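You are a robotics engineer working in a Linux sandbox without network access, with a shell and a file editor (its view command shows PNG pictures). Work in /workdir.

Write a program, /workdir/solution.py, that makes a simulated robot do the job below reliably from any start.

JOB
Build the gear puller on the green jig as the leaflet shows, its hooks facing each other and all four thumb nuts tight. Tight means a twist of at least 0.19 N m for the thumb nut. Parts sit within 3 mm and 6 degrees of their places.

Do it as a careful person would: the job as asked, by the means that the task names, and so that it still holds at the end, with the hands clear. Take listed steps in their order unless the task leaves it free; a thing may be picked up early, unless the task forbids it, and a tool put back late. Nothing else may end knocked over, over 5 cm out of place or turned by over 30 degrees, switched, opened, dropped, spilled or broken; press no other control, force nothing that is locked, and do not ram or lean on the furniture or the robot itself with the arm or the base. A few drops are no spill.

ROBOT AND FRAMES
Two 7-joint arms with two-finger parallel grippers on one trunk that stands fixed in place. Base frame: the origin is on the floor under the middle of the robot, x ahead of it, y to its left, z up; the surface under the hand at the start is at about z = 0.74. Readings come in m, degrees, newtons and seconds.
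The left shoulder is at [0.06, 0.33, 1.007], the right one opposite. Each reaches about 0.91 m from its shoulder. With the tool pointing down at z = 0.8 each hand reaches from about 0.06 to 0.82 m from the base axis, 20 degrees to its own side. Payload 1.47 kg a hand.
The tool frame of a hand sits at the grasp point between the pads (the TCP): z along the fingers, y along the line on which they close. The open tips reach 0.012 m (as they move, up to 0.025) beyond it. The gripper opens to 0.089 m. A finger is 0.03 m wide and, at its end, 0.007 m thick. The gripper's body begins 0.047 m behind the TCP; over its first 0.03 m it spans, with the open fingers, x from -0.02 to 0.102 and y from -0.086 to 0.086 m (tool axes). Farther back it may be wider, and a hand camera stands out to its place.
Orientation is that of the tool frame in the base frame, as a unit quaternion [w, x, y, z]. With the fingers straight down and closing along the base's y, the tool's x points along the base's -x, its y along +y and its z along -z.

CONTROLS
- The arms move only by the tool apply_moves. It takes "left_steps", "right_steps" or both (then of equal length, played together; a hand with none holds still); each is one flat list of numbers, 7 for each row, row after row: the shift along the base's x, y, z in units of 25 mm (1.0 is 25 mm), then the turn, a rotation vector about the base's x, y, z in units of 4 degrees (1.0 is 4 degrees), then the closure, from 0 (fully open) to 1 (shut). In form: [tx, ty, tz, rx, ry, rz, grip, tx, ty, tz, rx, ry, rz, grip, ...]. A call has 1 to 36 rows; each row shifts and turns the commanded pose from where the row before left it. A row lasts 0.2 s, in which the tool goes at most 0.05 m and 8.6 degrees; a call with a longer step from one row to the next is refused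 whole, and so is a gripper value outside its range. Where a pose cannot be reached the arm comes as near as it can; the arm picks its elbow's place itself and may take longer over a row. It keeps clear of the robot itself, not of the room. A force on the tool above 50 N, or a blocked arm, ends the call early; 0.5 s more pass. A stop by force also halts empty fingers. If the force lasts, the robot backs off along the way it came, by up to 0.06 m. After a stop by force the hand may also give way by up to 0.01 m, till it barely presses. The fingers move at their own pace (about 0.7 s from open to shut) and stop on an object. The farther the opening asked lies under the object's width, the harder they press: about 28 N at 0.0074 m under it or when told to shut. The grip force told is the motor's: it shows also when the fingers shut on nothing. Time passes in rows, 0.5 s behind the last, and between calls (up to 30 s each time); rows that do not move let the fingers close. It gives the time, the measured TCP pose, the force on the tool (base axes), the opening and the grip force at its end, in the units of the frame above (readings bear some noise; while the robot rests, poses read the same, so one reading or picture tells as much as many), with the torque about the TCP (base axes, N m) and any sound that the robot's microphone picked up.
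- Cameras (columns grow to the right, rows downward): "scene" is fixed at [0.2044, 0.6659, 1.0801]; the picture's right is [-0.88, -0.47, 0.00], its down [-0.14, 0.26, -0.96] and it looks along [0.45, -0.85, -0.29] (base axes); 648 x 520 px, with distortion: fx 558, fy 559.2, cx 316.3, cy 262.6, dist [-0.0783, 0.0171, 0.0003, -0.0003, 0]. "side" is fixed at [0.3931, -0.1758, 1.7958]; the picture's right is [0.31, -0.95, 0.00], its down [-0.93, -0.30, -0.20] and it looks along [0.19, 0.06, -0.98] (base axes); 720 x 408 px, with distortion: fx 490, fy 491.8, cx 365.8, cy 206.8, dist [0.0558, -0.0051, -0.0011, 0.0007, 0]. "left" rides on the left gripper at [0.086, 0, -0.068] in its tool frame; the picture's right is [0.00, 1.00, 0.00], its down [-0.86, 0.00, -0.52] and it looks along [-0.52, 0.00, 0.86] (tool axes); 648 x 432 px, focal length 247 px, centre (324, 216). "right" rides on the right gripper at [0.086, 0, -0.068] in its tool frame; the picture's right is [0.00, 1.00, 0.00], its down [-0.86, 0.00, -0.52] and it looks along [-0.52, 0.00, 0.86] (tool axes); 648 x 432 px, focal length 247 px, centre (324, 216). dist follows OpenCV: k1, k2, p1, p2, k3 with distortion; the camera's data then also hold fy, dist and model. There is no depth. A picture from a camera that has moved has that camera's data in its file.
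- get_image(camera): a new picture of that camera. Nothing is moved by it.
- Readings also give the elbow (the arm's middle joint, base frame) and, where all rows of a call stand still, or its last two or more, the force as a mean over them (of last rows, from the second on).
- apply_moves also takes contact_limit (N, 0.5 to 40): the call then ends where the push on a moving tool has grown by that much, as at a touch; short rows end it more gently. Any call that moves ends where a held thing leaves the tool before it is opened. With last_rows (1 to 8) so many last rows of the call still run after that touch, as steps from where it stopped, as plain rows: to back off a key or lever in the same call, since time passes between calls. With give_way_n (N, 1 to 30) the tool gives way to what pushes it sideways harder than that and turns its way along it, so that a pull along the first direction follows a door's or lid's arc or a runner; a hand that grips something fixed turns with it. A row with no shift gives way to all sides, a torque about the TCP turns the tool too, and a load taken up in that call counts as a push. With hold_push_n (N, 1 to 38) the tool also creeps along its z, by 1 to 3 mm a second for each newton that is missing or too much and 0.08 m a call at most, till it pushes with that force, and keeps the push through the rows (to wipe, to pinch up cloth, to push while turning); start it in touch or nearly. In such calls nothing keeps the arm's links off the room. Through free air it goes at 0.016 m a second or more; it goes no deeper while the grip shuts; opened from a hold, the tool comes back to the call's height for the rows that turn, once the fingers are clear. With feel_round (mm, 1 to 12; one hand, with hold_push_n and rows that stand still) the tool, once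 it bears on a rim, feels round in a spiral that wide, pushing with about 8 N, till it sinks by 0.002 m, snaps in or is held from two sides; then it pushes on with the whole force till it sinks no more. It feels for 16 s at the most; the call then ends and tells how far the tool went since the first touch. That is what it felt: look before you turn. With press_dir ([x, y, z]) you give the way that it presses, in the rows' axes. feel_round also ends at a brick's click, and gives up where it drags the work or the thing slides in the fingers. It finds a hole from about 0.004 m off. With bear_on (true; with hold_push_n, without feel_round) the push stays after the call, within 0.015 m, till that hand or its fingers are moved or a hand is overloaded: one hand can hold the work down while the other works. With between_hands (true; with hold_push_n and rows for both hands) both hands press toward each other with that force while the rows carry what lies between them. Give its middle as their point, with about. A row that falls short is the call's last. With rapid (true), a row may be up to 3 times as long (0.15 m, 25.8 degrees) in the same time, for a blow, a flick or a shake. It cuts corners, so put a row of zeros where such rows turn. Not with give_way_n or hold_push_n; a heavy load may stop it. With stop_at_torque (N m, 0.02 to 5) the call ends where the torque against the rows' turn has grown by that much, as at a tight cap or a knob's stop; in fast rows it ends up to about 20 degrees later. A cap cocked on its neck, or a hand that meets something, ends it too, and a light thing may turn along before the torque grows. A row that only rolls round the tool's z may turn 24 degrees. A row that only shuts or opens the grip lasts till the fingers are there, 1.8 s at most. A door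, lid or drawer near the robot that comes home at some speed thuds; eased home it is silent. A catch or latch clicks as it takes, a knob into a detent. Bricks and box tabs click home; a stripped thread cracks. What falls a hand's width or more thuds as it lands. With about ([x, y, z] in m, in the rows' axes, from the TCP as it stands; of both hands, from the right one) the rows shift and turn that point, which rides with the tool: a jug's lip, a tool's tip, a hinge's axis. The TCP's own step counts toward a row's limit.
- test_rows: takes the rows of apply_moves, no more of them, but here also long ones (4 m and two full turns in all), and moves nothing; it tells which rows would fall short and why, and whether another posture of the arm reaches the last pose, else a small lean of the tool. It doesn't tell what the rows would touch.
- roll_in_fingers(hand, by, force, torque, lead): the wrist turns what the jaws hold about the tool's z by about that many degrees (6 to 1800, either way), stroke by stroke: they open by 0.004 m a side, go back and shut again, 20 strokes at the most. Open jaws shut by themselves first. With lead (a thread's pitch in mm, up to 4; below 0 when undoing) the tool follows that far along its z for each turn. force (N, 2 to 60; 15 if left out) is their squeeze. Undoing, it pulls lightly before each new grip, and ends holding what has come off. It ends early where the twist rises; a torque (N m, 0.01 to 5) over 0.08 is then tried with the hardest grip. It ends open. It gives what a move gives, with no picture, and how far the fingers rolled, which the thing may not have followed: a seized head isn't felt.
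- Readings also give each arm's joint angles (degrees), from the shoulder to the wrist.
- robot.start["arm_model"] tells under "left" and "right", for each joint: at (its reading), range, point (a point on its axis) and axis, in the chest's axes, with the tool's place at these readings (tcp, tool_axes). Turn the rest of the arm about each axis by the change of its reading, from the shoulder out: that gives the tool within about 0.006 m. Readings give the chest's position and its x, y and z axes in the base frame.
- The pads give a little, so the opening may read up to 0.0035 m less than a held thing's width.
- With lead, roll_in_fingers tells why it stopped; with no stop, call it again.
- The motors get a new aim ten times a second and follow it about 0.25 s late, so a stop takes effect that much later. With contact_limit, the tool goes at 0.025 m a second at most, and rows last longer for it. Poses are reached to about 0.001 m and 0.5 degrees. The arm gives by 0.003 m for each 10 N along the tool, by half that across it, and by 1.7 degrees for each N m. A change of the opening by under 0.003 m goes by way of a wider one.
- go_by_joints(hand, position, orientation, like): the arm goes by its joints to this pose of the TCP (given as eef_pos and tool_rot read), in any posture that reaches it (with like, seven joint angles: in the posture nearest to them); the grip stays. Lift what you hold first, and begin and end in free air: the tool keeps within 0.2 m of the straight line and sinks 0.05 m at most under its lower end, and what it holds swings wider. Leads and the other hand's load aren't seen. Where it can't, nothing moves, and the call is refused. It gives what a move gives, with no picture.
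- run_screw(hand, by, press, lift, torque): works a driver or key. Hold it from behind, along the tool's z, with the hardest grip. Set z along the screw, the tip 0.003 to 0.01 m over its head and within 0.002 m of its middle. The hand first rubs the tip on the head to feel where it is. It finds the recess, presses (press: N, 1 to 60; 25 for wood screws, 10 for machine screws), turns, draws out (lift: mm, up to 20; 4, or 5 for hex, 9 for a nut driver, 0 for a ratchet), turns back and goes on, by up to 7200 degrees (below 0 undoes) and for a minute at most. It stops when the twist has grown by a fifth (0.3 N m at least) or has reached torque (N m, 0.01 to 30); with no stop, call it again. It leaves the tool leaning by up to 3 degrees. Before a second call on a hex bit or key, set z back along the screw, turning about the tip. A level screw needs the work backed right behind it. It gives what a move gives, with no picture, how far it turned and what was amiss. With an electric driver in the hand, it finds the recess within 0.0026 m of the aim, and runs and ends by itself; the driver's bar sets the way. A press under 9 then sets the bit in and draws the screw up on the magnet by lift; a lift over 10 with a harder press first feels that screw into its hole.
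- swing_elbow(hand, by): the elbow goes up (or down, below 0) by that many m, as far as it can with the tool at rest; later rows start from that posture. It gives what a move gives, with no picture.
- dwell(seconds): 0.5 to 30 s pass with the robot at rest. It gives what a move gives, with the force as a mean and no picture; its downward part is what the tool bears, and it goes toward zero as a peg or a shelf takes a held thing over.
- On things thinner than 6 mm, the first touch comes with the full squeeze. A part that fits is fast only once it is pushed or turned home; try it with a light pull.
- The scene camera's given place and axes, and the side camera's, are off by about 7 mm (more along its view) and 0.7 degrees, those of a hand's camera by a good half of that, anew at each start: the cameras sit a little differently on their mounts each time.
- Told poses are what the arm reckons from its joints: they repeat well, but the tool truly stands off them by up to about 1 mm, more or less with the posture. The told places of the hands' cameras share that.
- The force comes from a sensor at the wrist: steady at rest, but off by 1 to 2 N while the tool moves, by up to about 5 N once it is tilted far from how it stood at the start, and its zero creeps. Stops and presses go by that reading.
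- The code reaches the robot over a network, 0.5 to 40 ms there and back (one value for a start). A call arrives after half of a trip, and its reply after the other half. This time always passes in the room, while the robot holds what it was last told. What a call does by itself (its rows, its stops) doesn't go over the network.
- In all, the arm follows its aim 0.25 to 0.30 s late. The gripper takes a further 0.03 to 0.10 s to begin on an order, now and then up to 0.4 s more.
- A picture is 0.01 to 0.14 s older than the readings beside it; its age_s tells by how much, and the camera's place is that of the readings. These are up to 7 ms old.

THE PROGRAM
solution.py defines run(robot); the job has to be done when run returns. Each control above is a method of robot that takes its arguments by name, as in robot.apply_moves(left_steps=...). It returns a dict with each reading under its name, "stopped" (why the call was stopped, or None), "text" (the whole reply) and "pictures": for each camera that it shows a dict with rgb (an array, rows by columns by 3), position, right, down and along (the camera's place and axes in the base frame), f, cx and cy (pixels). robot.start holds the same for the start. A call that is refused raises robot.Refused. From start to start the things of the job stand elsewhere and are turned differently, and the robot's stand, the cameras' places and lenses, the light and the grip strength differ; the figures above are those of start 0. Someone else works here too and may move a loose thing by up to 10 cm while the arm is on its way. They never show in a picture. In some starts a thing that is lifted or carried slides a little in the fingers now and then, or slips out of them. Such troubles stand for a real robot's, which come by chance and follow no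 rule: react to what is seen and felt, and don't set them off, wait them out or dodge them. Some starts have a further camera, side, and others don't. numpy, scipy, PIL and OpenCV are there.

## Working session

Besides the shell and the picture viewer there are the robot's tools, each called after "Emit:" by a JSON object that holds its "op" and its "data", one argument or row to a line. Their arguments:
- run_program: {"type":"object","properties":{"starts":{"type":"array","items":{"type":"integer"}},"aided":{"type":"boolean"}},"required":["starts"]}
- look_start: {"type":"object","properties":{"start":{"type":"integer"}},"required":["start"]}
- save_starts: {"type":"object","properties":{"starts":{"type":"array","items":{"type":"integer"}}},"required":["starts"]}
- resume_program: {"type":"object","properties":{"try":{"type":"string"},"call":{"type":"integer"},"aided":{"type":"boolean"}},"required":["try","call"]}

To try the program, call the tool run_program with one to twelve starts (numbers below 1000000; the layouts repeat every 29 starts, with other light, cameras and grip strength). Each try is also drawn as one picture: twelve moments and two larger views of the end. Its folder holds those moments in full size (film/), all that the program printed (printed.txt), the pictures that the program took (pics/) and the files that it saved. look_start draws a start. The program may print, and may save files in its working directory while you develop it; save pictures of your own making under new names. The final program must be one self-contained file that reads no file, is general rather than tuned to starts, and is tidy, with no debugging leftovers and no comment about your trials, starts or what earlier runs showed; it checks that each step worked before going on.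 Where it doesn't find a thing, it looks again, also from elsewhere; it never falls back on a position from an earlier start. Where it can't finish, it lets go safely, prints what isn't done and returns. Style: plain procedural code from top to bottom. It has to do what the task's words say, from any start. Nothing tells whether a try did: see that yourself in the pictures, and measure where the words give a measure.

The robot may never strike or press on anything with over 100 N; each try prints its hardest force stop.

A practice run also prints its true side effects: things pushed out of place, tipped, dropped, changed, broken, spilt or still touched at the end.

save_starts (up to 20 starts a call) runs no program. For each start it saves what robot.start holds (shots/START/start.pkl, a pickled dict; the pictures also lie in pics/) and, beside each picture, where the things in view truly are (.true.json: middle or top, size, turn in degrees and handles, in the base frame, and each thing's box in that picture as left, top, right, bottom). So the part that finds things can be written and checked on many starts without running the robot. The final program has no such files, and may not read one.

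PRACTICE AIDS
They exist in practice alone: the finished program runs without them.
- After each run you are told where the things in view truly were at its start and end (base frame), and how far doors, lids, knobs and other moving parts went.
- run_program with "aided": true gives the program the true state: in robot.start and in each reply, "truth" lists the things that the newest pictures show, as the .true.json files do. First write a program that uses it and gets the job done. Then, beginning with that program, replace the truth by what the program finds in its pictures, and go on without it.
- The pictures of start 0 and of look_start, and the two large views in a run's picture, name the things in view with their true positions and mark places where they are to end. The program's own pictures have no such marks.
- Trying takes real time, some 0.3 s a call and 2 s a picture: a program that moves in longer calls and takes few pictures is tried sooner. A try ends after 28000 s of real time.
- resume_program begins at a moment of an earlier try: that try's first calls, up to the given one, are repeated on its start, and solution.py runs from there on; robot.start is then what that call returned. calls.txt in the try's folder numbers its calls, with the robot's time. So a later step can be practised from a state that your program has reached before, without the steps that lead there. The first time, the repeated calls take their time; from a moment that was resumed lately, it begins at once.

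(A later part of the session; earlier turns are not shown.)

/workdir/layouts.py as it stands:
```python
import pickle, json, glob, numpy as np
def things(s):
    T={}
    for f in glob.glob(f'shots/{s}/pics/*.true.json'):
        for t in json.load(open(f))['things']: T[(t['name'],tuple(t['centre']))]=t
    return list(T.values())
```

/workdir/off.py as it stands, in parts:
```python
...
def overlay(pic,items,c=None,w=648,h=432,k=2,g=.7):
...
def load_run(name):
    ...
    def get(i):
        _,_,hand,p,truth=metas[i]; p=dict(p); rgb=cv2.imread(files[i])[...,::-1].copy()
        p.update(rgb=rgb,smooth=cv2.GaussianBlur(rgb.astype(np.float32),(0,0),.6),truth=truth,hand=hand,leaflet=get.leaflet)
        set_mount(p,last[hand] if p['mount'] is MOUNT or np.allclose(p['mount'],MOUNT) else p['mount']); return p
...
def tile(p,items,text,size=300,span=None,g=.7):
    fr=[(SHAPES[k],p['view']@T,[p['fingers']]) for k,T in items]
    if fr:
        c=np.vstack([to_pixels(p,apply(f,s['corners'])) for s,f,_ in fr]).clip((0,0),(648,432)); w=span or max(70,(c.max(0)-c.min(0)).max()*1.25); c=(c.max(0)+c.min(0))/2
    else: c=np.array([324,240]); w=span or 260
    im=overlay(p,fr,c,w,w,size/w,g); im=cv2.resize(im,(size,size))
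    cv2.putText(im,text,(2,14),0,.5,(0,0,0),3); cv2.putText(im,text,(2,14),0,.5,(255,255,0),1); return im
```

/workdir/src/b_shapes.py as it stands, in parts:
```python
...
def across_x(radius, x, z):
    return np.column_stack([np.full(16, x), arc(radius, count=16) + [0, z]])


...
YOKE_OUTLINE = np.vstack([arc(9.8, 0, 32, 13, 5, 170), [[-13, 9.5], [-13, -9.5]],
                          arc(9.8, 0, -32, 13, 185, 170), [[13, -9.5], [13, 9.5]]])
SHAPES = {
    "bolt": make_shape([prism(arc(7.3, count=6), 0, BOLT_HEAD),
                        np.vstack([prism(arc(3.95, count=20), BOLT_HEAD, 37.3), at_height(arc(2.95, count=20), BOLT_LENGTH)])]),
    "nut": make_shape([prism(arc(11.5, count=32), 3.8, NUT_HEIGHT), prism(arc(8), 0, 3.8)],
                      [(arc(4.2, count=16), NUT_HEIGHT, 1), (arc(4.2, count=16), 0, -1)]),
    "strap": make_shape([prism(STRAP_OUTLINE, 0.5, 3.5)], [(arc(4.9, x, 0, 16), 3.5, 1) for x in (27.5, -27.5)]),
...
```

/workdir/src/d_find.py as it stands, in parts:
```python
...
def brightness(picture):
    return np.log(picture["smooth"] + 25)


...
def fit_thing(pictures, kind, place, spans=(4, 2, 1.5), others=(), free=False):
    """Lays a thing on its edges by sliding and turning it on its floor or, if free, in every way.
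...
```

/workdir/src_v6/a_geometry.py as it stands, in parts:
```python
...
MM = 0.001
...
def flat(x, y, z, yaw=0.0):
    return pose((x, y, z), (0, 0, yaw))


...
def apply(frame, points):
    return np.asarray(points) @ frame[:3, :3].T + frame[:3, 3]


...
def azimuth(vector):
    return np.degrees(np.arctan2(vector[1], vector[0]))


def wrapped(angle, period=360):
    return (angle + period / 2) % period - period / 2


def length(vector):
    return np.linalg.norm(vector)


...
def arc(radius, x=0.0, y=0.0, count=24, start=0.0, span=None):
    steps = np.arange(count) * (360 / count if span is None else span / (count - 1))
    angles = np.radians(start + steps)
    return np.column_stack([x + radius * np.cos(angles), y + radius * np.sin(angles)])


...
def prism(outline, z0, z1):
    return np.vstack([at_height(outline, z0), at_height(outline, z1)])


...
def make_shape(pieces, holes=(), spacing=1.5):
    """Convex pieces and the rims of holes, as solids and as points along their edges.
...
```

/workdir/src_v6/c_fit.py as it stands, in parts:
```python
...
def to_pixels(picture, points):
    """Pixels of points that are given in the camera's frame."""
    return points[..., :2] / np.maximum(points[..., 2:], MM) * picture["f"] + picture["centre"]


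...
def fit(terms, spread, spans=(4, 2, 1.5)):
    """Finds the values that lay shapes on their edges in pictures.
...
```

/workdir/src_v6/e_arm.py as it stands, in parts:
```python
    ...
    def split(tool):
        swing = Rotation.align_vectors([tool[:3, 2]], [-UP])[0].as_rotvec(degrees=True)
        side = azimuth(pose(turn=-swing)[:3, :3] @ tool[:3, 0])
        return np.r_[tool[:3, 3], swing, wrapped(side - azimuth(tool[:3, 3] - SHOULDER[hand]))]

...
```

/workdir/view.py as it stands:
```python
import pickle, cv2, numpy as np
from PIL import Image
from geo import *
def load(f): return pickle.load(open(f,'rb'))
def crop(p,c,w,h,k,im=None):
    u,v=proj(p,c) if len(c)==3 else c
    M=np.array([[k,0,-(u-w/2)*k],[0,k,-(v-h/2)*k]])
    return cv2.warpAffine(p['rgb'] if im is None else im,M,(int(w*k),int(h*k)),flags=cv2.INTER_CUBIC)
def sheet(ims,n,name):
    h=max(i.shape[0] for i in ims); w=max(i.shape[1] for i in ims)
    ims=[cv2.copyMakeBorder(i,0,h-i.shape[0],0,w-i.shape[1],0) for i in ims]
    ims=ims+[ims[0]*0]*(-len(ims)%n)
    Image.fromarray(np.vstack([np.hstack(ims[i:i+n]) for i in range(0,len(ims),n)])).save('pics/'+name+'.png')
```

```bash
cd /workdir && cat src/i_seat.py src/z_debug.py
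```

```text
# ---------------------------------------------------------------- seating parts on the jig

def refit_jig(job, picture, hold):
    """Fits the jig and what is seated on it anew, as this hand sees it from here."""
    jig = job["jig"]["pose"]
    things = [job["jig"]] + job["seated"]
    covers = [(SHAPES[thing["kind"]], picture["view"] @ thing["pose"]) for thing in things]
    in_hand = [picture["fingers"], (SHAPES[hold["part"]["kind"]], inverse(picture["mount"]) @ hold["held"])]

    def change(values):
        return jig @ flat(values[0], values[1], 0, values[2]) @ inverse(jig)

    terms = [(picture, SHAPES[thing["kind"]], lambda v, at=thing["pose"]: picture["view"] @ change(v) @ at,
              in_hand + covers[:number] + covers[number + 1:]) for number, thing in enumerate(things)]
    values, found, _ = fit(terms, (2 * MM, 2 * MM, 0.5))
    for thing in things:
        thing["pose"] = change(values) @ thing["pose"]
    log(job, "jig", found, show(job["jig"]["pose"]), view=[(t["kind"], t["pose"]) for t in things])  #DBG


def sink(job, hold, tool, allowed):
    """Lowers a held part onto its seat, feeling round for the way in if it stops high. Gives how high it stays."""
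    hand = hold["hand"]
    high = lower(job, hand, raised(tool, -0.004), 0.0015, 4) - 0.004
    log(job, "down", (tool_of(job, hand) - tool)[:3, 3] / MM)  #DBG
    if high > allowed and is_held(job, hold):
        send(job, hand, [job["aim"][hand]] * 3, hold_push_n=8, feel_round=2 if high < 0.0045 else 3, press_dir=[0, 0, -1])
        log(job, "FELT", [l for l in job["reading"]["text"].split("\n") if not l.startswith(("left_", "right_", "chest", "truth"))])  #DBG
        job["aim"][hand] = tool_of(job, hand)
        lift(job, hand, 0.002)
        high = lower(job, hand, raised(job["aim"][hand], (tool - job["aim"][hand])[2, 3] - 0.004), 0.0015, 4) - 0.004
        log(job, "down", (tool_of(job, hand) - tool)[:3, 3] / MM)  #DBG
    return high


def is_on_seat(job, picture, part, least):
    place, found = fit_thing([picture], part["kind"], part["pose"], others=neighbours(job, part))
    log(job, "seated", part["kind"], found, show(inverse(part["pose"]) @ place), view=(part["kind"], place))  #DBG
    return found > least and length(middle_of(part["kind"], place) - place_of(part)) < 3 * MM


def looks_seated(job, hand, part):
    """Whether a part that has been let go of is seen on its seat, from where the hand is or else from elsewhere."""
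    for away in (None, (-0.04, 0), (0, 0.05 * SIDE[hand])):
        picture = take_picture(job, hand) if away is None else look_over(job, hand, [place_of(part)[:2] + away], 0.97)[0]
        if is_on_seat(job, picture, part, 0.36):
            return True
    return False


def check_jig(job):
    """Looks whether the bolts and straps are still on their seats, and searches for those that have been knocked off."""
    middle, seated = job["jig"]["pose"][:2, 3], job["seated"]
    pictures = look_near(job, middle, NEAR_SPOTS[0])
    job["seated"] = [part for part in seated if any(is_on_seat(job, picture, part, 0.4) for picture in pictures)]
    log(job, "CHECKED JIG", len(seated), len(job["seated"]))  #DBG
    if len(job["seated"]) < len(seated):
        look_for(job, ("bolt", "strap"), middle)


def seat_part(job, hold, step):
    """Puts a held part on its seat and lets go. Gives whether it is there; if not, it is still held or has been lost.

    A nut that slides down its bolt without meeting the thread is upside down.
    """
    hand, part, seat, depth = hold["hand"], hold["part"], step["seat"], step["depth"]
    allowed = 0.0087 if part["kind"] == "nut" else 0.002
    for _ in range(4):
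        cost, place, opening = best_seating(relief(job), hand, part["kind"], job["jig"]["pose"] @ seat, hold["held"], hold["width"])
        on_jig = inverse(job["jig"]["pose"]) @ place
        log(job, "SEAT", part["kind"], cost, show(place @ inverse(hold["held"])))  #DBG
        if cost == np.inf or not carry(job, hold, raised(place @ inverse(hold["held"]), depth + 0.009)):
            return False
        picture = take_picture(job, hand)
        if has_slid(job, picture, hold):
            continue
        refit_jig(job, picture, hold)
        tool = job["jig"]["pose"] @ on_jig @ inverse(hold["held"])
        send(job, hand, [raised(tool, depth + rise) for rise in (0.007, 0.005, 0.003)])
        high = sink(job, hold, tool, allowed) if is_held(job, hold) else np.inf
        if not is_held(job, hold):
            return False
        if part["kind"] == "nut" and high < 0.004:
            part["kind"] = "upturned nut"
            lift(job, hand, depth + 0.009 - high)
            return False
        if high < max(allowed, depth - 0.006):
            part = {**part, "pose": job["jig"]["pose"] @ on_jig, "step": step}
            if part["kind"] == "nut":
                part["tight"] = screw_down(job, hold, part["pose"], high)
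            let_go(job, hand, opening)
            if not looks_seated(job, hand, part):
                return False
            job["seated"].append(part)
            return True
        lift(job, hand, depth + 0.009 - high)
        if part["kind"] == "bolt":
            hold["held"] = hold["held"] @ flat(0, 0, 0, 20)
    return False


# ---------------------------------------------------------------- screwing the nuts down

NUT_GAP = 0.031
RESISTING, SNUG, TIGHT, FIRM = 0.08, 0.13, 0.19, 0.26


def stroke_for(job, hold, place):
    """The longest clockwise stroke about a nut that the arm has room for: the tool's pose at its start, and its angle."""
    hand, axis, points = hold["hand"], place[:3, 3], gripper_points(NUT_GAP, hold["width"])
    maps, tool, room = relief(job), place @ inverse(hold["held"]), {1: 0, -1: 0}
    for sense in room:
        while room[sense] < 330 and tool_cost(maps, hand, swung(tool, axis, sense * (room[sense] + 6)), points) < np.inf:
            room[sense] += 6
    return {"hand": hand, "axis": axis, "start": swung(tool, axis, room[1]), "angle": room[1] + room[-1],
            "pace": 24 if tool[2, 2] < -0.998 else 8}


def twist(job, stroke, end, pace, lead=0.0, **options):
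    """Turns the tool about the nut to an angle of its stroke, sinking by lead a turn. Gives whether a torque stopped it."""
    def angle_now():
        return (azimuth(stroke["start"][:, 0]) - azimuth(job["aim"][stroke["hand"]][:, 0]) + 15) % 360 - 15

    begin = angle_now()
    angles = np.linspace(begin, end, int(abs(end - begin) / pace) + 2)[1:]
    poses = [raised(swung(stroke["start"], stroke["axis"], -angle), max(stroke["high"] - lead * (angle - begin) / 360, -MM))
             for angle in angles]
    stopped = send(job, stroke["hand"], poses, rapid=pace > 8, **options)
    stroke["high"] -= lead * (angle_now() - begin) / 360
    return "torque" in (stopped or "")


def regrip(job, stroke, back_to):
    """Opens, turns back and grips the nut again. Gives the twist that the new grip itself puts on it."""
    hand = stroke["hand"]
    work_fingers(job, hand, NUT_GAP)
    twist(job, stroke, back_to, stroke["pace"])
    free = job["reading"][hand + "_moment"][2]
    work_fingers(job, hand, 0)
    return job["reading"][hand + "_moment"][2] - free


def tighten(job, stroke, goal, pace):
    """One slow stroke with a new grip. Gives whether the nut stood up to this twist before the pads slipped."""
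    end = min(stroke["angle"], 150)
    preload = regrip(job, stroke, max(end - 12 * pace, 0))
    felt = twist(job, stroke, end, pace, stop_at_torque=round(goal - min(preload, 0.1), 3))
    log(job, "tighten", goal, preload, felt, nut_truth(job, stroke))  #DBG
    return felt


def screw_down(job, hold, place, high):
    """Runs a nut down from the bolt's tip and tightens it. Gives whether it is felt to be tight.

    A weak grip slips before the nut is firm, but each such stroke takes it a little further.
    """
    stroke, firm = {**stroke_for(job, hold, place), "high": high}, 0
    log(job, "STROKE", stroke["angle"], stroke["pace"])  #DBG
    for _ in range(60):
        resists = twist(job, stroke, stroke["angle"], stroke["pace"], THREAD_PITCH * MM, stop_at_torque=RESISTING)
        if not is_held(job, hold):
            return False
        log(job, "stroke", resists, stroke["high"] / MM, nut_truth(job, stroke))  #DBG
        if (resists and stroke["high"] < 0.001) or stroke["high"] < -0.005:
            break
        regrip(job, stroke, 0)
    if not any(tighten(job, stroke, SNUG, 3) for _ in range(50)):
        return False
    for _ in range(9 if job["reading"][hold["hand"] + "_finger_force"] > 25 else 15):
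        firm += tighten(job, stroke, FIRM, 3)
        if firm == 2:
            return True
    return any(tighten(job, stroke, TIGHT, 2) for _ in range(20))


# ---------------------------------------------------------------- the job

MOST_TRIES = 28


def leaflet_steps():
    """The leaflet's steps in order: the kind of part, its seat on the jig, and how deep it sinks to get there."""
    def step(kind, point, side, z, yaw=0.0):
        depth = BOLT_HEAD if kind == "bolt" else BOLT_LENGTH - BOLT_HEAD - z
        return {"kind": kind, "seat": flat(point[0] * MM, side * point[1] * MM, z * MM, side * yaw), "depth": depth * MM, "tries": 0}

    def straps(z):
        return [step("strap", (FAR_POCKET + NEAR_POCKET) / 2, side, z, azimuth(FAR_POCKET - NEAR_POCKET)) for side in (1, -1)]

    pockets = list(product((FAR_POCKET, NEAR_POCKET), (1, -1)))
    return ([step("bolt", point, side, -BOLT_HEAD, 30) for point, side in pockets]
            + straps(0)
            + [step("yoke", FAR_POCKET, 0, STRAP_THICK)]
            + [step(hand + " leg", NEAR_POCKET, side, STRAP_THICK, -1.8) for hand, side in SIDE.items()]
            + straps(STRAP_THICK + LEG_THICK)
            + [step("nut", point, side, 2 * STRAP_THICK + LEG_THICK) for point, side in pockets])


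def plans_for(job, steps):
    """Plans that serve the first of the steps, the most pressing first.

    Before the yoke goes on, parts are moved that would end up under its spindle. A part that has fallen over or onto
    something comes before those that lie ready.
    """
    wanted = steps[0]["kind"]
    parts = [part for part in job["loose"] if family(part["kind"]) == family(wanted) and len(part.get("failed", [])) < 4]
    if wanted == "yoke":
        yoke = apply(job["jig"]["pose"] @ steps[0]["seat"], SHAPES["yoke"]["points"])
        for part in job["loose"]:
            if part["kind"] != "yoke" and cdist(points_of(part)[:, :2], yoke[:, :2]).min() < 0.015:
                step = min(steps, key=lambda step: (step["kind"] != part["kind"], family(step["kind"]) != family(part["kind"])))
                yield plan_fetch(job, [part], step, only_move=True)
    astray = [[part] for part in parts if part["kind"] in FALLEN or part["pose"][2, 3] not in (TABLE, RAIL_TOP)]
    ready = [part for part in parts if part["kind"] == wanted]
    for group in astray + ([ready] if ready else [[part] for part in parts]):
        yield plan_fetch(job, group, steps[0])


def try_plan(job, plan):
    """Fetches a part as planned and seats it, or else leaves it in a better place. If it gets lost, it is searched for.

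    Until the yoke holds them down, whatever falls on the jig or is taken off it may knock the seated parts out.
    """
    hold, step = pick(job, plan), plan["step"]
    places = [place_of(plan["part"])[:2]]
    if hold and plan["direct"] and hold["part"]["kind"] != step["kind"]:
        turn_over(job, hold, step["kind"], plan["grasp"])
    elif hold and plan["direct"] and seat_part(job, hold, step):
        hold = None
    if hold and not (is_held(job, hold) and put_down(job, hold, step)):
        log(job, "LOST", step["kind"])  #DBG
        places.append(job["aim"][hold["hand"]][:2, 3])
        release(job, hold["hand"])
        look_for(job, [family(step["kind"])], places[-1])
    at_jig = np.abs(places - job["jig"]["pose"][:2, 3]).max(axis=1).min() < 0.105
    if at_jig and job["seated"] and all(part["kind"] != "yoke" for part in job["seated"]):
        check_jig(job)


def open_steps(job):
    return [step for step in job["steps"] if all(part["step"] is not step for part in job["seated"])]


def assemble(job):
    """Takes the open steps in their order, until all are done or one has had as many tries as are sensible."""
    while (steps := open_steps(job)) and steps[0]["tries"] < MOST_TRIES:
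        plan = next((plan for plan in plans_for(job, steps) if plan["cost"] < np.inf), None)
        if plan:
            steps[0]["tries"] += 1
            try_plan(job, plan)
        else:
            log(job, "NO PLAN")  #DBG
            steps[0]["tries"] += MOST_TRIES / 4
            look_anew(job, family(steps[0]["kind"]))


def look_anew(job, name):
    """Doubts what is known of the loose parts of this name, and searches for them again."""
    parts = [part for part in job["loose"] if family(part["kind"]) == name]
    for part in parts:
        forget(job, part)
        job["mistakes"].append(part)
    look_for(job, [name], place_of(parts[0])[:2] if parts else None)


def release(job, hand):
    """Sets down whatever the shut fingers still hold, right where they are, and opens them."""
    job["aim"][hand] = tool_of(job, hand)
    if job["grip"][hand] == 1:
        send(job, hand, [job["aim"][hand]] * 3)
        if opening_of(job, hand) > 3 * MM:
            lower(job, hand, raised(job["aim"][hand], TABLE - job["aim"][hand][2, 3]), 0.003, 4)
        let_go(job, hand, opening_of(job, hand) + 0.008, 0.02)


def run(robot):
    job = {"robot": robot, "reading": robot.start, "grip": dict.fromkeys(HANDS, 0.0), "mount": dict.fromkeys(HANDS, MOUNT),
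           "steps": leaflet_steps(), "leaflet": flat(2, 0, TABLE), "fixtures": [], "seated": [], "loose": [], "mistakes": [],
           "earlier": []}
    job["aim"] = {hand: tool_of(job, hand) for hand in HANDS}
    try:
        if take_stock(job):
            assemble(job)
    except robot.Refused as refusal:
        print("Stopped early:", refusal)
    for hand in HANDS:
        release(job, hand)
        park(job, hand)
    loose_nuts = sum(not part.get("tight", True) for part in job["seated"])
    if open_steps(job):
        print("Not done: these parts aren't in place:", ", ".join(step["kind"] for step in open_steps(job)))
    if loose_nuts:
        print("Not done: the full twist wasn't felt on", loose_nuts, "of the nuts.")


import pickle  #DBG
def fmt(v):  #DBG
    if isinstance(v, (float, np.floating)): return "%.3g" % v  #DBG
    if isinstance(v, np.ndarray): return "[" + " ".join("%.2f" % x if abs(x) < 1 else "%.1f" % x for x in v.ravel()) + "]"  #DBG
    return str(v)  #DBG
def show(T):  #DBG
    z = T[:3, 2] * (1 if T[2, 2] > 0 else -1)  #DBG
    return "(%.1f %.1f %.1f y%.1f t%.1f,%.1f)" % (*T[:3, 3] / MM, azimuth(T[:, 0]), *np.degrees(np.arcsin(z[:2])))  #DBG
def log(job, *words, view=None):  #DBG
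    line = "%6.1f #%d " % (job["reading"].get("clock", 0), job.get("shots", 0) - 1) + " ".join(map(fmt, words))  #DBG
    open("log.txt", "a").write(line + "\n")  #DBG
    if view is not None: pickle.dump(("view", job["shots"] - 1, line, view), open("meta.pkl", "ab"))  #DBG
def log_reply(job, hand, what):  #DBG
    r = job["reading"]  #DBG
    extra = {k: v for k, v in r.items() if not k.startswith(("left_", "right_", "chest")) and k not in ("text", "pictures", "clock", "stopped", "truth") and "joints allow" not in k}  #DBG
    log(job, "   .", hand[0], what, show(tool_of(job, hand)), "F", np.array(r[hand + "_force"]), "M", np.array(r[hand + "_moment"]), "op %.1f" % (r[hand + "_opening"] / MM), r[hand + "_finger_force"], (r["stopped"] or "")[:60], [k for k in extra if "stopped in" not in k] and extra or "", held_truth(job, hand))  #DBG
def log_picture(job, hand, picture):  #DBG
    job["shots"] = job.get("shots", 0) + 1  #DBG
    pickle.dump(("picture", job["shots"] - 1, hand, {k: picture[k] for k in ("tool", "opening", "mount", "f", "centre")}, job["truth"]), open("meta.pkl", "ab"))  #DBG
def nut_truth(job, stroke):  #DBG
    T = job["reading"].get("truth") or []  #DBG
    return [(t["name"][-4:], t["yaw"], t["centre"][2]) for t in T if length(np.array(t["centre"][:2]) - stroke["axis"][:2]) < .005]  #DBG
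def held_truth(job, hand):  #DBG
    T = job["reading"].get("truth") or []; tool = tool_of(job, hand)  #DBG
    T = [t for t in T if length(np.array(t["centre"]) - apply(tool, (0, 0, .025))) < .05 and t["name"].split()[-1] in ("bolt", "nut", "strap", "yoke", "leg")]  #DBG
    if job["grip"][hand] < 1 or not T: return ""  #DBG
    t = min(T, key=lambda t: length(np.array(t["centre"]) - apply(tool, (0, 0, .025))))  #DBG
    return "HT %s %.1f %.1f %.1f %d %.0f" % (t["name"].split()[-1], *apply(inverse(tool), t["centre"]) / MM, t["tilt"], wrapped(t["yaw"] - azimuth(tool[:, 0])))  #DBG
```

```bash
cd /workdir && cat logv.sh ev.sh look.py crop.py exp_drop2.py build.py; ls runs/021_start51 | head; grep -v "^ *[0-9.]* #[0-9-]*    \." runs/021_start51/log.txt | grep -n -i "yoke" | cut -c1-220 | head -60
```

```text
#!/bin/bash
# logv.sh RUN from to [all]
awk -v a=$2 -v b=$3 '/^ *[0-9]+\.[0-9] #/ && $1>=a && $1<=b' runs/$1/log.txt | { [ -z "$4" ] && grep -v '    \. ' || cat; } | sed 's/ t-\?0.0,-\?0.0//g' | cut -c1-${W:-200}
#!/bin/bash
# ev.sh RUN from to : events
grep -v '    \. ' runs/$1/log.txt | sed 's/ t-\?0.0,-\?0.0//g' | grep -E "${P:-FORCED|LOST|found|NO PLAN|MISSED|FELT|PUT DOWN|PICK|seated|SLID|STUCK|out [1-9]}" | awk -v a=$2 -v b=$3 '$1>=a && $1<=b' | cut -c1-${W:-118}
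# look.py RUN ids... : tiles with logged overlays ; rN = raw crop; fN = full picture
exec(open('off.py').read())
get,views=load_run(sys.argv[1]); ims=[]; size=320
for a in sys.argv[2:]:
    if a[0]=='f': ims.append(cv2.putText((255*(get(int(a[1:]))['rgb']/255.)**.75).astype(np.uint8),a,(2,14),0,.5,(255,0,0),1)); continue
    if a[0]=='r': ims.append(tile(get(int(a[1:])),[],a,size,170)); continue
    lo,hi=(list(map(int,a.split('-')))*2)[:2] if '-' not in a else map(int,a.split('-'))
    for i,line,items in views:
        if lo<=i<=hi: ims.append(tile(get(i),items,' '.join(line.split()[1:5])[:30],size))
sheet(ims,min(len(ims),6 if ims[0].shape[1]<400 else 3),'m')
# crop.py RUN:id:x,y,z ... : crops round a point
exec(open('off.py').read())
ims=[]
for a in sys.argv[1:]:
    r,i,c=a.split(':'); get,_=load_run(r); c=np.array([float(x) for x in c.split(',')])*MM
    for k in i.split('+'):
        p=get(int(k)); u=to_pixels(p,apply(p['view'],c)); im=overlay(p,[],u,200,200,2)
        ims.append(cv2.putText(im,'%s #%s'%(r,k),(2,14),0,.5,(255,0,0),1))
sheet(ims,4,'m')


import zlib
real_carry = carry
def carry(job, hold, target):
    "practice only: lets go of the part on the way now and then, to exercise the recovery"
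    if "rng" not in job: job["rng"] = np.random.default_rng(zlib.crc32(job["robot"].start["pictures"]["left"]["rgb"].tobytes())); job["forced"] = 0
    rng, hand, corners = job["rng"], hold["hand"], SHAPES[hold["part"]["kind"]]["corners"]
    hanging = max(tool[2, 3] - apply(tool @ hold["held"], corners)[:, 2].min() for tool in (job["aim"][hand], target))
    way = crossing(job, hand, target, TABLE + 0.06 + hanging + hold["sag"])
    if not way or not is_held(job, hold) or job["forced"] >= 8 or rng.random() > {"bolt": .35, "nut": .35, "strap": .3}.get(family(hold["part"]["kind"]), .3):
        return real_carry(job, hold, target)
    poses = [job["aim"][hand]]
    for t in [*way, target]: poses += way_between(hand, poses[-1], t, 0.03)
    if len(poses) < 6: return real_carry(job, hold, target)
    n = int(rng.integers(3, len(poses) - 1))
    job["forced"] += 1
    if send(job, hand, poses[1:n]): return False
    set_opening(job, hand, min(hold["width"] + 0.008, WIDE_OPEN))
    send(job, hand, poses[n:n + 2])
    log(job, "FORCED DROP", hold["part"]["kind"], n, len(poses), show(tool_of(job, hand)))
    work_fingers(job, hand, 0)
    return False
def screw_down(job, hold, place, high):
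    "practice only: two turns instead of the whole thread"
    stroke = {**stroke_for(job, hold, place), "high": high}
    twist(job, stroke, stroke["angle"], stroke["pace"], THREAD_PITCH * MM, stop_at_torque=RESISTING)
    place[2, 3] += stroke["high"]
    return True
import glob, sys
text=''.join(open(f).read() for f in sorted(glob.glob('/workdir/src/*.py')))
if 'final' in sys.argv:
    text='\n'.join(l for l in text.split('\n') if not l.endswith('#DBG')).rstrip('\n')+'\n'
open('/workdir/solution.py','w').write(text); compile(text,'solution.py','exec'); print(len(text.split('\n')),'lines')
calls.txt
film
film.png
log.txt
meta.pkl
pics
printed.txt
solution.py
4:  62.0 #11 found yoke 0.561 (339.9 38.2 740.0 y114.4 t0.0,0.0)
265:1043.4 #112 PICK yoke left True 14.3 (339.9 38.2 755.5 y-65.6 t0.0,0.0) 0.0889 0.0015
266:1049.8 #113 check yoke 0.517 [0.52] (339.0 42.0 740.0 y114.4 t0.0,0.0) was yoke (339.9 38.2 740.0 y114.4 t0.0,0.0)
268:1056.6 #113 SEAT yoke 1.62 (639.2 -65.0 771.6 y-179.8 t0.0,-0.0)
269:1061.2 #114 held yoke 0.46 0.511 1.67 (-0.7 0.4 16.5 y179.7 t-0.3,0.1) was (0.4 0.0 15.6 y180.0 t-0.0,-0.0) op 83.5
272:1070.5 #115 seated yoke 0.461 (0.2 -0.6 0.0 y0.5 t0.0,0.0)
```

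```bash
cd /workdir && python3 look.py 021_start51 113-115 f113 >/dev/null 2>&1; python3 look.py 021_start51 113-115; python3 - <<'E'
import pickle
f=open('/workdir/runs/021_start51/meta.pkl','rb')
try:
    while True:
        r=pickle.load(f)
        if r[0]=='picture' and r[4]:
            for t in r[4]:
                if 'yoke' in t['name'] and (r[1]<13 or 111<r[1]<117): print(r[1],t['centre'],t['yaw'],t['tilt'])
except EOFError: pass
E
```

```text
0 [0.338, 0.044, 0.748] -156.0 0
1 [0.338, 0.044, 0.748] -156.0 0
2 [0.338, 0.044, 0.748] -156.0 0
3 [0.338, 0.044, 0.748] -156.0 0
4 [0.338, 0.044, 0.748] -156.0 0
5 [0.338, 0.044, 0.748] -156.0 0
6 [0.338, 0.044, 0.748] -156.0 0
7 [0.338, 0.044, 0.748] -156.0 0
8 [0.338, 0.044, 0.748] -156.0 0
9 [0.338, 0.044, 0.748] -156.0 0
10 [0.338, 0.044, 0.748] -156.0 0
11 [0.338, 0.044, 0.748] -156.0 0
12 [0.338, 0.044, 0.748] -156.0 0
112 [0.338, 0.044, 0.748] -156.0 0
113 [0.338, 0.044, 0.748] -156.0 0
114 [0.642, -0.064, 0.804] 90.0 0
115 [0.641, -0.065, 0.764] 90.0 0
116 [0.641, -0.065, 0.764] 90.0 0
```

View /workdir/pics/m.png

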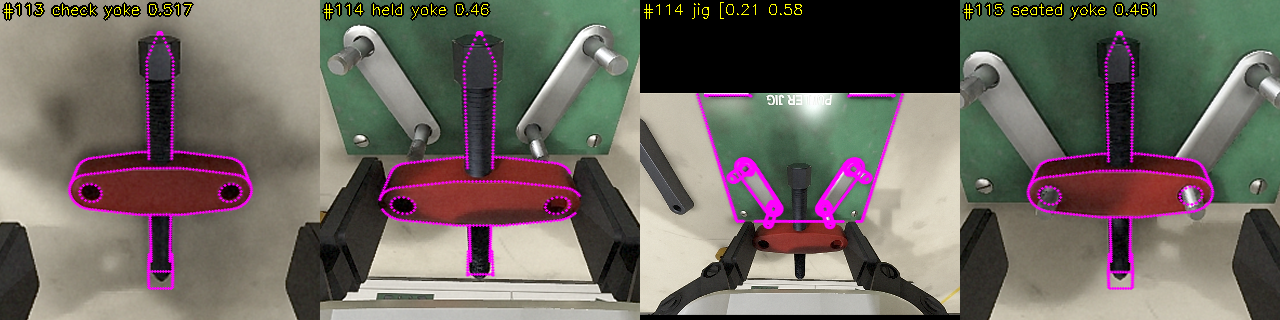

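```bash
cd /workdir && cat off.py && cat > ytest.py <<'E'
exec(open('off.py').read())
import glob
ENDS={k:(v[np.abs(SHAPES['yoke']['points'][:,0])>0.045] if k in('points','along','first','second','weight') else v) for k,v in SHAPES['yoke'].items()}
rows=[]
for d in sorted(glob.glob('runs/01[4579]_start*')+glob.glob('runs/02*_start*')):
    r=d.split('/')[1]
    try: get,views=load_run(r)
    except Exception as e: continue
    for i,line,items in views:
        w=line.split()
        if w[2] in('check','seated') and w[3]=='yoke':
            p=get(i); place=items[0][1] if isinstance(items,list) else items[1]
            a,fa=fit_thing([p],'yoke',place,(7,4,2,1.5)); b,fb=fit_thing([p],'yoke',place@flat(0,0,0,180),(7,4,2,1.5))
            e=[fit([(p,ENDS,lambda v:p['view']@T@flat(*v),[p['fingers']])],(.3*MM,.3*MM,.1*MM,.2),(2,1.5))[1][0] for T in (a,b)]
            print(r,i,w[2],'%.2f %.2f | %.2f %.2f'%(fa,fb,*e),flush=True)
E
python3 ytest.py > o1.txt 2>&1; awk '{print $4-$5, $7-$8, $0}' o1.txt | sort -g | head -24; wc -l o1.txt
```

```text
import glob, pickle, time, json, sys
for f in sorted(glob.glob('/workdir/src/*.py')): exec(compile(open(f).read(),f,'exec'))
from view import load, sheet
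from layouts import things
np.set_printoptions(precision=2,suppress=True,linewidth=170)
def oldpic(f):
    p=load(f); eef=np.eye(4); eef[:3,:3]=p['R']; eef[:3,3]=p['tcp']
    return dict(rgb=p['rgb'],smooth=cv2.GaussianBlur(p['rgb'].astype(np.float32),(0,0),0.6),f=247.1,centre=np.array([p['cx'],p['cy']])-.5,tool=eef,opening=p['opening'],truth=p['truth'],hand=p['hand'])
def oldsurvey(s):
    out=[]
    for h in ('left','right'):
        P=[oldpic('runs/005_start%d/sv_%s%d.pkl'%(s,h,i)) for i in range(6)]
        m,f=camera_mount(P)
        for p in P: set_mount(p,m)
        out+=P
    return out
def overlay(pic,items,c=None,w=648,h=432,k=2,g=.7):
    "items: (shape, frame in camera, blockers)"
    u,v=(324,216) if c is None else c
    M=np.array([[k,0,-(u-w/2)*k],[0,k,-(v-h/2)*k]])
    im=cv2.warpAffine((255*(pic['rgb']/255.)**g).astype(np.uint8),M,(int(w*k),int(h*k)),flags=cv2.INTER_CUBIC)
    for shape,frame,bl in items:
        sh=visible_edges(pic,shape,frame,bl)
        for q in to_pixels(pic,apply(frame,shape['points'][sh]))*k+M[:,2]:
            cv2.circle(im,(int(q[0]*16),int(q[1]*16)),14,(255,0,255),-1,cv2.LINE_AA,4)
    return im
NAMES={'puller bolt':'bolt','thumb nut':'nut','link strap':'strap','red puller yoke':'yoke'}
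def true_parts(T):
    out=[]
    for t in T:
        k=NAMES.get(t['name']); x,y,_=t['centre']; z=t['foot_top_z'][0]
        if t['name']=='puller leg':
            hook=1 if t['tilt']<90 else -1
            out.append(('right leg' if hook>0 else 'left leg',flat(x,y,z,t['yaw']+90*hook)@flat(.0437,-.005*hook,0)))
        elif k: out.append((k,flat(x,y,z,t['yaw']+(90 if k=='yoke' else 0))))
    return out
def load_run(name):
    "pictures (list) and views (list of (index, line, items))"
    d='runs/'+name+'/'; files=[f for f in sorted(glob.glob(d+'pics/*.png'),key=lambda f:int(f.split('/')[-1].split('_')[0])) if not f.split('/')[-1].startswith('000')]
    metas,views=[],[]
    with open(d+'meta.pkl','rb') as f:
        while True:
            try: r=pickle.load(f)
            except EOFError: break
            if r[0]=='picture': metas.append(r)
            else: views.append((r[1],r[2],r[3] if isinstance(r[3],list) else [r[3]]))
    last={m[2]:m[3]['mount'] for m in metas}
    def get(i):
        _,_,hand,p,truth=metas[i]; p=dict(p); rgb=cv2.imread(files[i])[...,::-1].copy()
        p.update(rgb=rgb,smooth=cv2.GaussianBlur(rgb.astype(np.float32),(0,0),.6),truth=truth,hand=hand,leaflet=get.leaflet)
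        set_mount(p,last[hand] if p['mount'] is MOUNT or np.allclose(p['mount'],MOUNT) else p['mount']); return p
    get.count=len(metas); get.leaflet=flat(2,0,TABLE)
    for l in open(d+'log.txt'):
        if 'leaflet (' in l:
            w=l.split('leaflet (')[1].split(); get.leaflet=flat(float(w[0])*MM,float(w[1])*MM,TABLE,float(w[3][1:].rstrip(')')))
            w=l.split('(')[1].split(); get.jig=flat(float(w[0])*MM,float(w[1])*MM,JIG_TOP,float(w[3][1:].rstrip(')'))); break
    for h in last:
        if np.allclose(last[h],MOUNT): last[h]=camera_mount([get(i) for i in range(min(12,len(metas))) if metas[i][2]==h])[0]
    return get,views
def tile(p,items,text,size=300,span=None,g=.7):
    fr=[(SHAPES[k],p['view']@T,[p['fingers']]) for k,T in items]
    if fr:
        c=np.vstack([to_pixels(p,apply(f,s['corners'])) for s,f,_ in fr]).clip((0,0),(648,432)); w=span or max(70,(c.max(0)-c.min(0)).max()*1.25); c=(c.max(0)+c.min(0))/2
    else: c=np.array([324,240]); w=span or 260
    im=overlay(p,fr,c,w,w,size/w,g); im=cv2.resize(im,(size,size))
    cv2.putText(im,text,(2,14),0,.5,(0,0,0),3); cv2.putText(im,text,(2,14),0,.5,(255,255,0),1); return im
-0.05 -0.09 014_start3 30 check 0.07 0.12 | 0.07 0.16
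-0.04 -0.14 021_start51 113 check 0.52 0.56 | 0.25 0.39
-0.03 -0.03 014_start25 32 check 0.25 0.28 | 0.25 0.28
-0.03 -0.03 017_start0 50 check 0.38 0.41 | 0.27 0.30
-0.03 -0.22 021_start51 115 seated 0.43 0.46 | 0.24 0.46
-0.01 -0.02 021_start48 234 check 0.52 0.53 | 0.21 0.23
-0.01 -0.02 021_start57 129 check 0.05 0.06 | 0.04 0.06
-0.01 0.09 015_start28 36 seated 0.37 0.38 | 0.31 0.22
0 0.02 020_start109 37 seated 0.40 0.40 | 0.26 0.24
0 0.03 020_start102 46 seated 0.49 0.49 | 0.28 0.25
0 0.03 021_start58 77 seated 0.43 0.43 | 0.22 0.19
0 0.04 015_start16 36 seated 0.44 0.44 | 0.28 0.24
0 0.07 021_start53 278 check 0.41 0.41 | 0.22 0.15
0 0.08 017_start0 46 check 0.39 0.39 | 0.35 0.27
0 0.12 014_start6 40 seated 0.45 0.45 | 0.35 0.23
0 0.13 019_start32 52 check 0.41 0.41 | 0.32 0.19
0 0.15 014_start28 32 seated 0.38 0.38 | 0.36 0.21
0 0.15 015_start14 32 seated 0.49 0.49 | 0.39 0.24
0.01 0.03 017_start19 54 check 0.56 0.55 | 0.26 0.23
0.01 0.05 017_start8 47 check 0.57 0.56 | 0.31 0.26
0.01 0.09 014_start13 46 check 0.52 0.51 | 0.31 0.22
0.01 0.09 021_start56 47 check 0.41 0.40 | 0.30 0.21
0.01 0.1 014_start2 43 seated 0.47 0.46 | 0.33 0.23
0.01 0.11 019_start46 80 seated 0.29 0.28 | 0.24 0.13
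176 o1.txt
```

```bash
cd /workdir && cat > ytest.py <<'E'
exec(open('off.py').read())
import glob
def shade(p,place,pts):
    px=to_pixels(p,apply(p['view']@place,pts*MM)).astype(np.float32)[None]
    return cv2.remap(brightness(p),px,None,cv2.INTER_LINEAR,borderMode=cv2.BORDER_REPLICATE).mean(), cv2.remap(p['clear'],px,None,cv2.INTER_NEAREST).mean()
A=np.array(list(product((61,63,65),(-5.5,5.5),(3,8,13))),float)
B=np.array(list(product((62,64),(-5,5),(14,))),float)
C=np.array(list(product((62,64),(-5,5),(8,))),float)
for d in sorted(glob.glob('runs/01[4579]_start*')+glob.glob('runs/02*_start*')):
    r=d.split('/')[1]
    try: get,views=load_run(r)
    except Exception as e: continue
    for i,line,items in views:
        w=line.split()
        if w[2] in('check','seated') and w[3]=='yoke':
            p=get(i); place=items[0][1]
            o=[]
            for P in (A,B,C):
                (h,c1),(t,c2)=shade(p,place,P),shade(p,place,P*[-1,1,1]); o.append(t-h)
            tr=[t for t in (p['truth'] or []) if 'yoke' in t['name']]
            print('%.2f %.2f %.2f clear %.1f %.1f'%(*o,c1,c2),r,i,w[2],w[4],[ (round(wrapped(t['yaw']+90-azimuth(place[:,0]))), round(length(np.array(t['centre'][:2])-place[:2,3])/MM)) for t in tr],flush=True)
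E
python3 ytest.py > o1.txt 2>&1; sort -g o1.txt | head -40; echo; grep check o1.txt | sort -g | awk 'NR%10==0'
```

```text
-1.16 -1.60 -1.53 clear 1.0 1.0 021_start51 115 seated 0.461 [(179, 2)]
-0.86 -0.91 -0.91 clear 1.0 1.0 014_start3 30 check 0.0709 [(-3, 70)]
-0.53 -0.88 -0.72 clear 1.0 1.0 021_start51 113 check 0.517 [(180, 2)]
-0.40 -0.52 -0.30 clear 1.0 1.0 014_start6 38 check 0.604 [(0, 0)]
-0.36 -0.43 -0.28 clear 1.0 1.0 017_start6 82 check 0.597 [(0, 2)]
-0.31 -0.27 -0.30 clear 1.0 1.0 014_start25 32 check 0.171 [(4, 20)]
-0.22 0.19 -0.27 clear 1.0 1.0 019_start44 37 seated 0.175 [(-4, 2)]
0.00 0.12 -0.02 clear 1.0 1.0 019_start39 33 seated 0.482 [(0, 0)]
0.08 0.22 0.16 clear 1.0 1.0 019_start32 42 check 0.623 [(-1, 2)]
0.10 0.13 0.09 clear 1.0 1.0 019_start36 159 seated 0.549 [(0, 1)]
0.12 0.14 0.10 clear 1.0 1.0 019_start46 81 seated 0.54 [(1, 2)]
0.16 0.18 0.11 clear 1.0 1.0 019_start44 38 seated 0.495 [(0, 2)]
0.16 0.28 0.13 clear 1.0 1.0 015_start5 32 seated 0.434 [(-1, 1)]
0.16 0.30 0.16 clear 1.0 1.0 017_start0 38 check 0.647 [(1, 3)]
0.16 0.32 0.18 clear 1.0 1.0 014_start2 43 seated 0.483 [(0, 1)]
0.18 0.31 0.21 clear 1.0 1.0 015_start7 47 seated 0.625 [(0, 1)]
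0.19 -0.41 -0.01 clear 1.0 1.0 021_start55 47 seated 0.619 [(0, 2)]
0.19 0.46 0.20 clear 1.0 1.0 020_start109 37 seated 0.403 []
0.20 0.46 0.20 clear 1.0 1.0 017_start8 49 seated 0.427 [(-1, 1)]
0.22 0.54 0.28 clear 1.0 1.0 015_start9 33 seated 0.412 [(0, 2)]
0.23 0.37 0.27 clear 1.0 1.0 017_start19 58 check 0.505 [(0, 2)]
0.24 0.37 0.29 clear 1.0 1.0 015_start25 36 seated 0.523 [(0, 1)]
0.24 0.38 0.29 clear 1.0 1.0 014_start25 38 seated 0.544 [(0, 1)]
0.25 0.38 0.32 clear 1.0 1.0 017_start19 60 seated 0.516 [(0, 2)]
0.26 0.57 0.33 clear 1.0 1.0 015_start16 36 seated 0.446 [(0, 0)]
0.26 0.57 0.48 clear 1.0 1.0 020_start103 47 seated 0.569 []
0.26 0.58 0.39 clear 1.0 1.0 015_start20 33 seated 0.527 [(1, 1)]
0.27 0.48 0.27 clear 1.0 1.0 020_start108 32 seated 0.547 []
0.27 0.59 0.35 clear 1.0 1.0 017_start23 54 seated 0.515 [(-1, 0)]
0.28 0.43 0.30 clear 1.0 1.0 020_start100 33 seated 0.508 []
0.28 0.55 0.40 clear 1.0 1.0 015_start22 32 seated 0.508 [(0, 1)]
0.28 0.59 0.45 clear 1.0 1.0 021_start49 122 check 0.46 [(0, 2)]
0.28 0.62 0.25 clear 1.0 1.0 015_start14 32 seated 0.503 [(0, 1)]
0.29 0.52 0.38 clear 1.0 1.0 019_start46 72 check 0.643 [(0, 1)]
0.29 0.54 0.29 clear 1.0 1.0 015_start10 32 seated 0.489 [(1, 1)]
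0.29 0.59 0.41 clear 1.0 1.0 019_start38 33 seated 0.523 [(0, 1)]
0.30 0.57 0.36 clear 1.0 1.0 019_start36 158 seated 0.288 [(1, 0)]
0.30 0.57 0.41 clear 1.0 1.0 020_start111 32 seated 0.38 []
0.31 0.63 0.29 clear 1.0 1.0 017_start27 53 seated 0.485 [(0, 0)]
0.31 0.71 0.42 clear 1.0 1.0 015_start20 31 check 0.578 [(0, 1)]

0.29 0.52 0.38 clear 1.0 1.0 019_start46 72 check 0.643 [(0, 1)]
0.42 0.61 0.53 clear 1.0 1.0 019_start34 38 check 0.511 [(0, 1)]
0.60 1.01 0.56 clear 1.0 1.0 020_start102 44 check 0.531 []
0.70 0.55 0.89 clear 1.0 1.0 021_start53 270 check 0.561 [(-1, 1)]
0.80 1.11 0.94 clear 1.0 1.0 019_start32 43 check 0.623 [(0, 1)]
0.87 0.52 0.82 clear 1.0 1.0 021_start55 45 check 0.619 [(0, 2)]
0.91 1.14 1.00 clear 1.0 1.0 015_start9 31 check 0.533 [(0, 2)]
0.96 1.20 1.09 clear 1.0 1.0 019_start33 31 check 0.615 [(0, 1)]
1.00 1.48 0.77 clear 1.0 1.0 014_start13 46 check 0.516 [(0, 0)]
1.06 1.26 1.12 clear 1.0 1.0 020_start105 36 check 0.581 []
1.26 1.52 1.40 clear 1.0 1.0 019_start40 42 check 0.569 [(0, 1)]
```

```bash
cd /workdir && cat > ytile.py <<'E'
exec(open('off.py').read())
ims=[]
for a in sys.argv[1:]:
    r,i=a.split(':'); get,views=load_run(r)
    it=[v for v in views if v[0]==int(i)][0]
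    p=get(int(i)); t=tile(p,it[2],a,320); 
    fr=[(SHAPES[k],p['view']@T) for k,T in it[2]]
    c=np.vstack([to_pixels(p,apply(f,s['corners'])) for s,f in fr]).clip((0,0),(648,432)); w=(c.max(0)-c.min(0)).max()*1.25; c=(c.max(0)+c.min(0))/2
    ims.append(np.vstack([t,cv2.resize(overlay(p,[],c,w,w,320/w,.7),(320,320))]))
sheet(ims,5,'m')
E
python3 ytile.py 014_start6:38 017_start6:82 019_start32:42 017_start0:38 017_start19:58
```

```text
(no output)
```

View /workdir/pics/m.png

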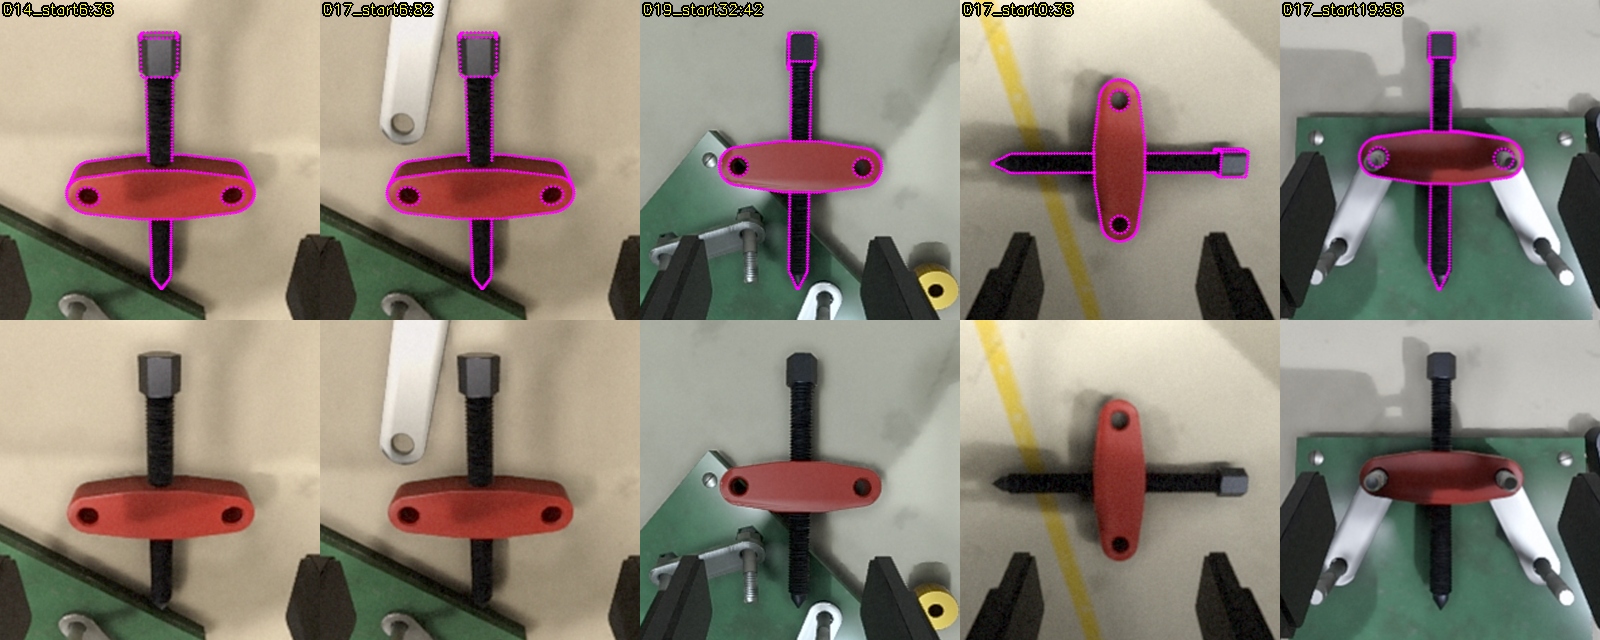

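```bash
cd /workdir && cat > ytest.py <<'E'
exec(open('off.py').read())
import glob,os
if not os.path.exists('yokes.pkl'):
    D=[]
    for d in sorted(glob.glob('runs/01[4579]_start*')+glob.glob('runs/02*_start*')):
        r=d.split('/')[1]
        try: get,views=load_run(r)
        except Exception as e: continue
        for i,line,items in views:
            w=line.split()
            if w[2] in('check','seated') and w[3]=='yoke' and float(w[4])>.34:
                p=get(i); place=items[0][1]
                if r=='021_start51': place=fit_thing([p],'yoke',place@flat(0,0,0,180))[0]
                del p['smooth'],p['clear']
                D.append((r,i,w[2],p,place))
    pickle.dump(D,open('yokes.pkl','wb'))
D=pickle.load(open('yokes.pkl','rb'))
def col(p,place,pts):
    px=to_pixels(p,apply(p['view']@place,pts*MM)).astype(np.float32)[None]
    return cv2.remap(brightness(p),px,None,cv2.INTER_LINEAR,borderMode=cv2.BORDER_REPLICATE)[0]
A=np.array(list(product((62,64),(-5,5),(8,))),float)
def hexx(x): return np.column_stack([np.full(6,x),arc(7.5,count=6)+[0,8]])
OLD=SHAPES['yoke']
NEW=make_shape([prism(YOKE_OUTLINE, 0.4, 15.5),
   np.vstack([across_x(0.5, -68, 8), across_x(5.2, -58, 8), across_x(5.2, 52.2, 8)]), np.vstack([hexx(52.2),hexx(65.7)])],[(arc(5.1, 0, y, 16), 16, 1) for y in (32, -32)])
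SHAPES['yoke']=NEW
ENDS={k:(v[np.abs(NEW['points'][:,0])>0.045] if k in('points','along','first','second','weight') else v) for k,v in NEW.items()}
for r,i,w,p,place in D:
    p['smooth']=cv2.GaussianBlur(p['rgb'].astype(np.float32),(0,0),.6)
    o=[]
    for P,Q in ((A,A*[1,2.2,1]),(A,A+[8,0,0])):
        c=[np.linalg.norm(col(p,place,P*[s,1,1])-col(p,place,Q*[s,1,1]),axis=1) for s in (1,-1)]
        o+=[c[0].mean()-c[1].mean(), np.sort(c[0])[:2].mean()-np.sort(c[1])[:2].mean()]
    a,fa=fit_thing([p],'yoke',place,(7,4,2,1.5)); b,fb=fit_thing([p],'yoke',place@flat(0,0,0,180),(7,4,2,1.5))
    e=[fit([(p,ENDS,lambda v:p['view']@T@flat(*v),[p['fingers']])],(.3*MM,.3*MM,.1*MM,.2),(2,1.5))[1][0] for T in (a,b)]
    print('%.2f %.2f %.2f %.2f %.3f %.2f'%(*o,fa-fb,e[0]-e[1]),r,i,w,'%.2f'%fa,flush=True)
    del p['smooth']
E
python3 ytest.py > o1.txt 2>&1; for k in 1 2 3 4 5 6; do echo col $k; sort -g -k$k,$k o1.txt | head -6; done; wc -l o1.txt
```

```text
col 1
-0.15 0.07 0.16 0.68 0.018 0.12 014_start13 46 check 0.51
-0.10 0.07 0.49 -0.21 0.043 0.20 019_start32 47 check 0.62
0.09 0.22 0.56 1.12 0.021 0.20 014_start13 50 check 0.57
0.31 0.05 0.81 1.05 0.040 0.24 019_start36 156 check 0.59
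0.35 0.46 0.75 1.11 0.048 0.25 017_start27 51 check 0.58
0.36 0.15 0.89 1.05 0.045 0.24 014_start7 30 check 0.62
col 2
0.31 0.05 0.81 1.05 0.040 0.24 019_start36 156 check 0.59
-0.10 0.07 0.49 -0.21 0.043 0.20 019_start32 47 check 0.62
-0.15 0.07 0.16 0.68 0.018 0.12 014_start13 46 check 0.51
0.36 0.15 0.89 1.05 0.045 0.24 014_start7 30 check 0.62
0.58 0.20 0.94 0.99 0.070 0.31 019_start38 30 check 0.64
0.09 0.22 0.56 1.12 0.021 0.20 014_start13 50 check 0.57
col 3
1.02 1.13 -0.37 -0.35 0.091 0.28 021_start55 47 seated 0.60
0.46 0.46 -0.32 -0.42 0.047 0.25 021_start57 133 check 0.66
1.10 1.25 -0.12 -0.12 0.087 0.27 021_start55 45 check 0.63
1.54 1.53 0.01 -0.05 0.029 0.14 019_start44 38 seated 0.49
1.77 1.32 0.06 0.09 -0.056 0.04 021_start53 278 check 0.36
-0.15 0.07 0.16 0.68 0.018 0.12 014_start13 46 check 0.51
col 4
0.46 0.46 -0.32 -0.42 0.047 0.25 021_start57 133 check 0.66
1.02 1.13 -0.37 -0.35 0.091 0.28 021_start55 47 seated 0.60
-0.10 0.07 0.49 -0.21 0.043 0.20 019_start32 47 check 0.62
1.10 1.25 -0.12 -0.12 0.087 0.27 021_start55 45 check 0.63
1.54 1.53 0.01 -0.05 0.029 0.14 019_start44 38 seated 0.49
1.77 1.32 0.06 0.09 -0.056 0.04 021_start53 278 check 0.36
col 5
1.77 1.32 0.06 0.09 -0.056 0.04 021_start53 278 check 0.36
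1.02 1.10 1.36 1.62 -0.019 0.20 021_start48 241 seated 0.38
0.55 0.50 0.99 1.04 -0.015 0.18 021_start58 77 seated 0.41
0.85 0.71 1.10 1.07 -0.010 0.17 019_start32 52 check 0.39
1.01 1.00 1.17 1.31 -0.004 0.03 021_start48 234 check 0.51
0.78 0.62 1.13 1.16 0.002 0.10 015_start16 36 seated 0.42
col 6
1.01 1.00 1.17 1.31 -0.004 0.03 021_start48 234 check 0.51
1.77 1.32 0.06 0.09 -0.056 0.04 021_start53 278 check 0.36
0.80 0.46 1.01 0.60 0.016 0.07 017_start0 50 check 0.41
1.11 1.01 1.35 1.36 0.004 0.08 017_start19 54 check 0.54
0.78 0.62 1.13 1.16 0.002 0.10 015_start16 36 seated 0.42
0.79 0.70 1.01 0.75 0.009 0.10 017_start0 46 check 0.40
170 o1.txt
```

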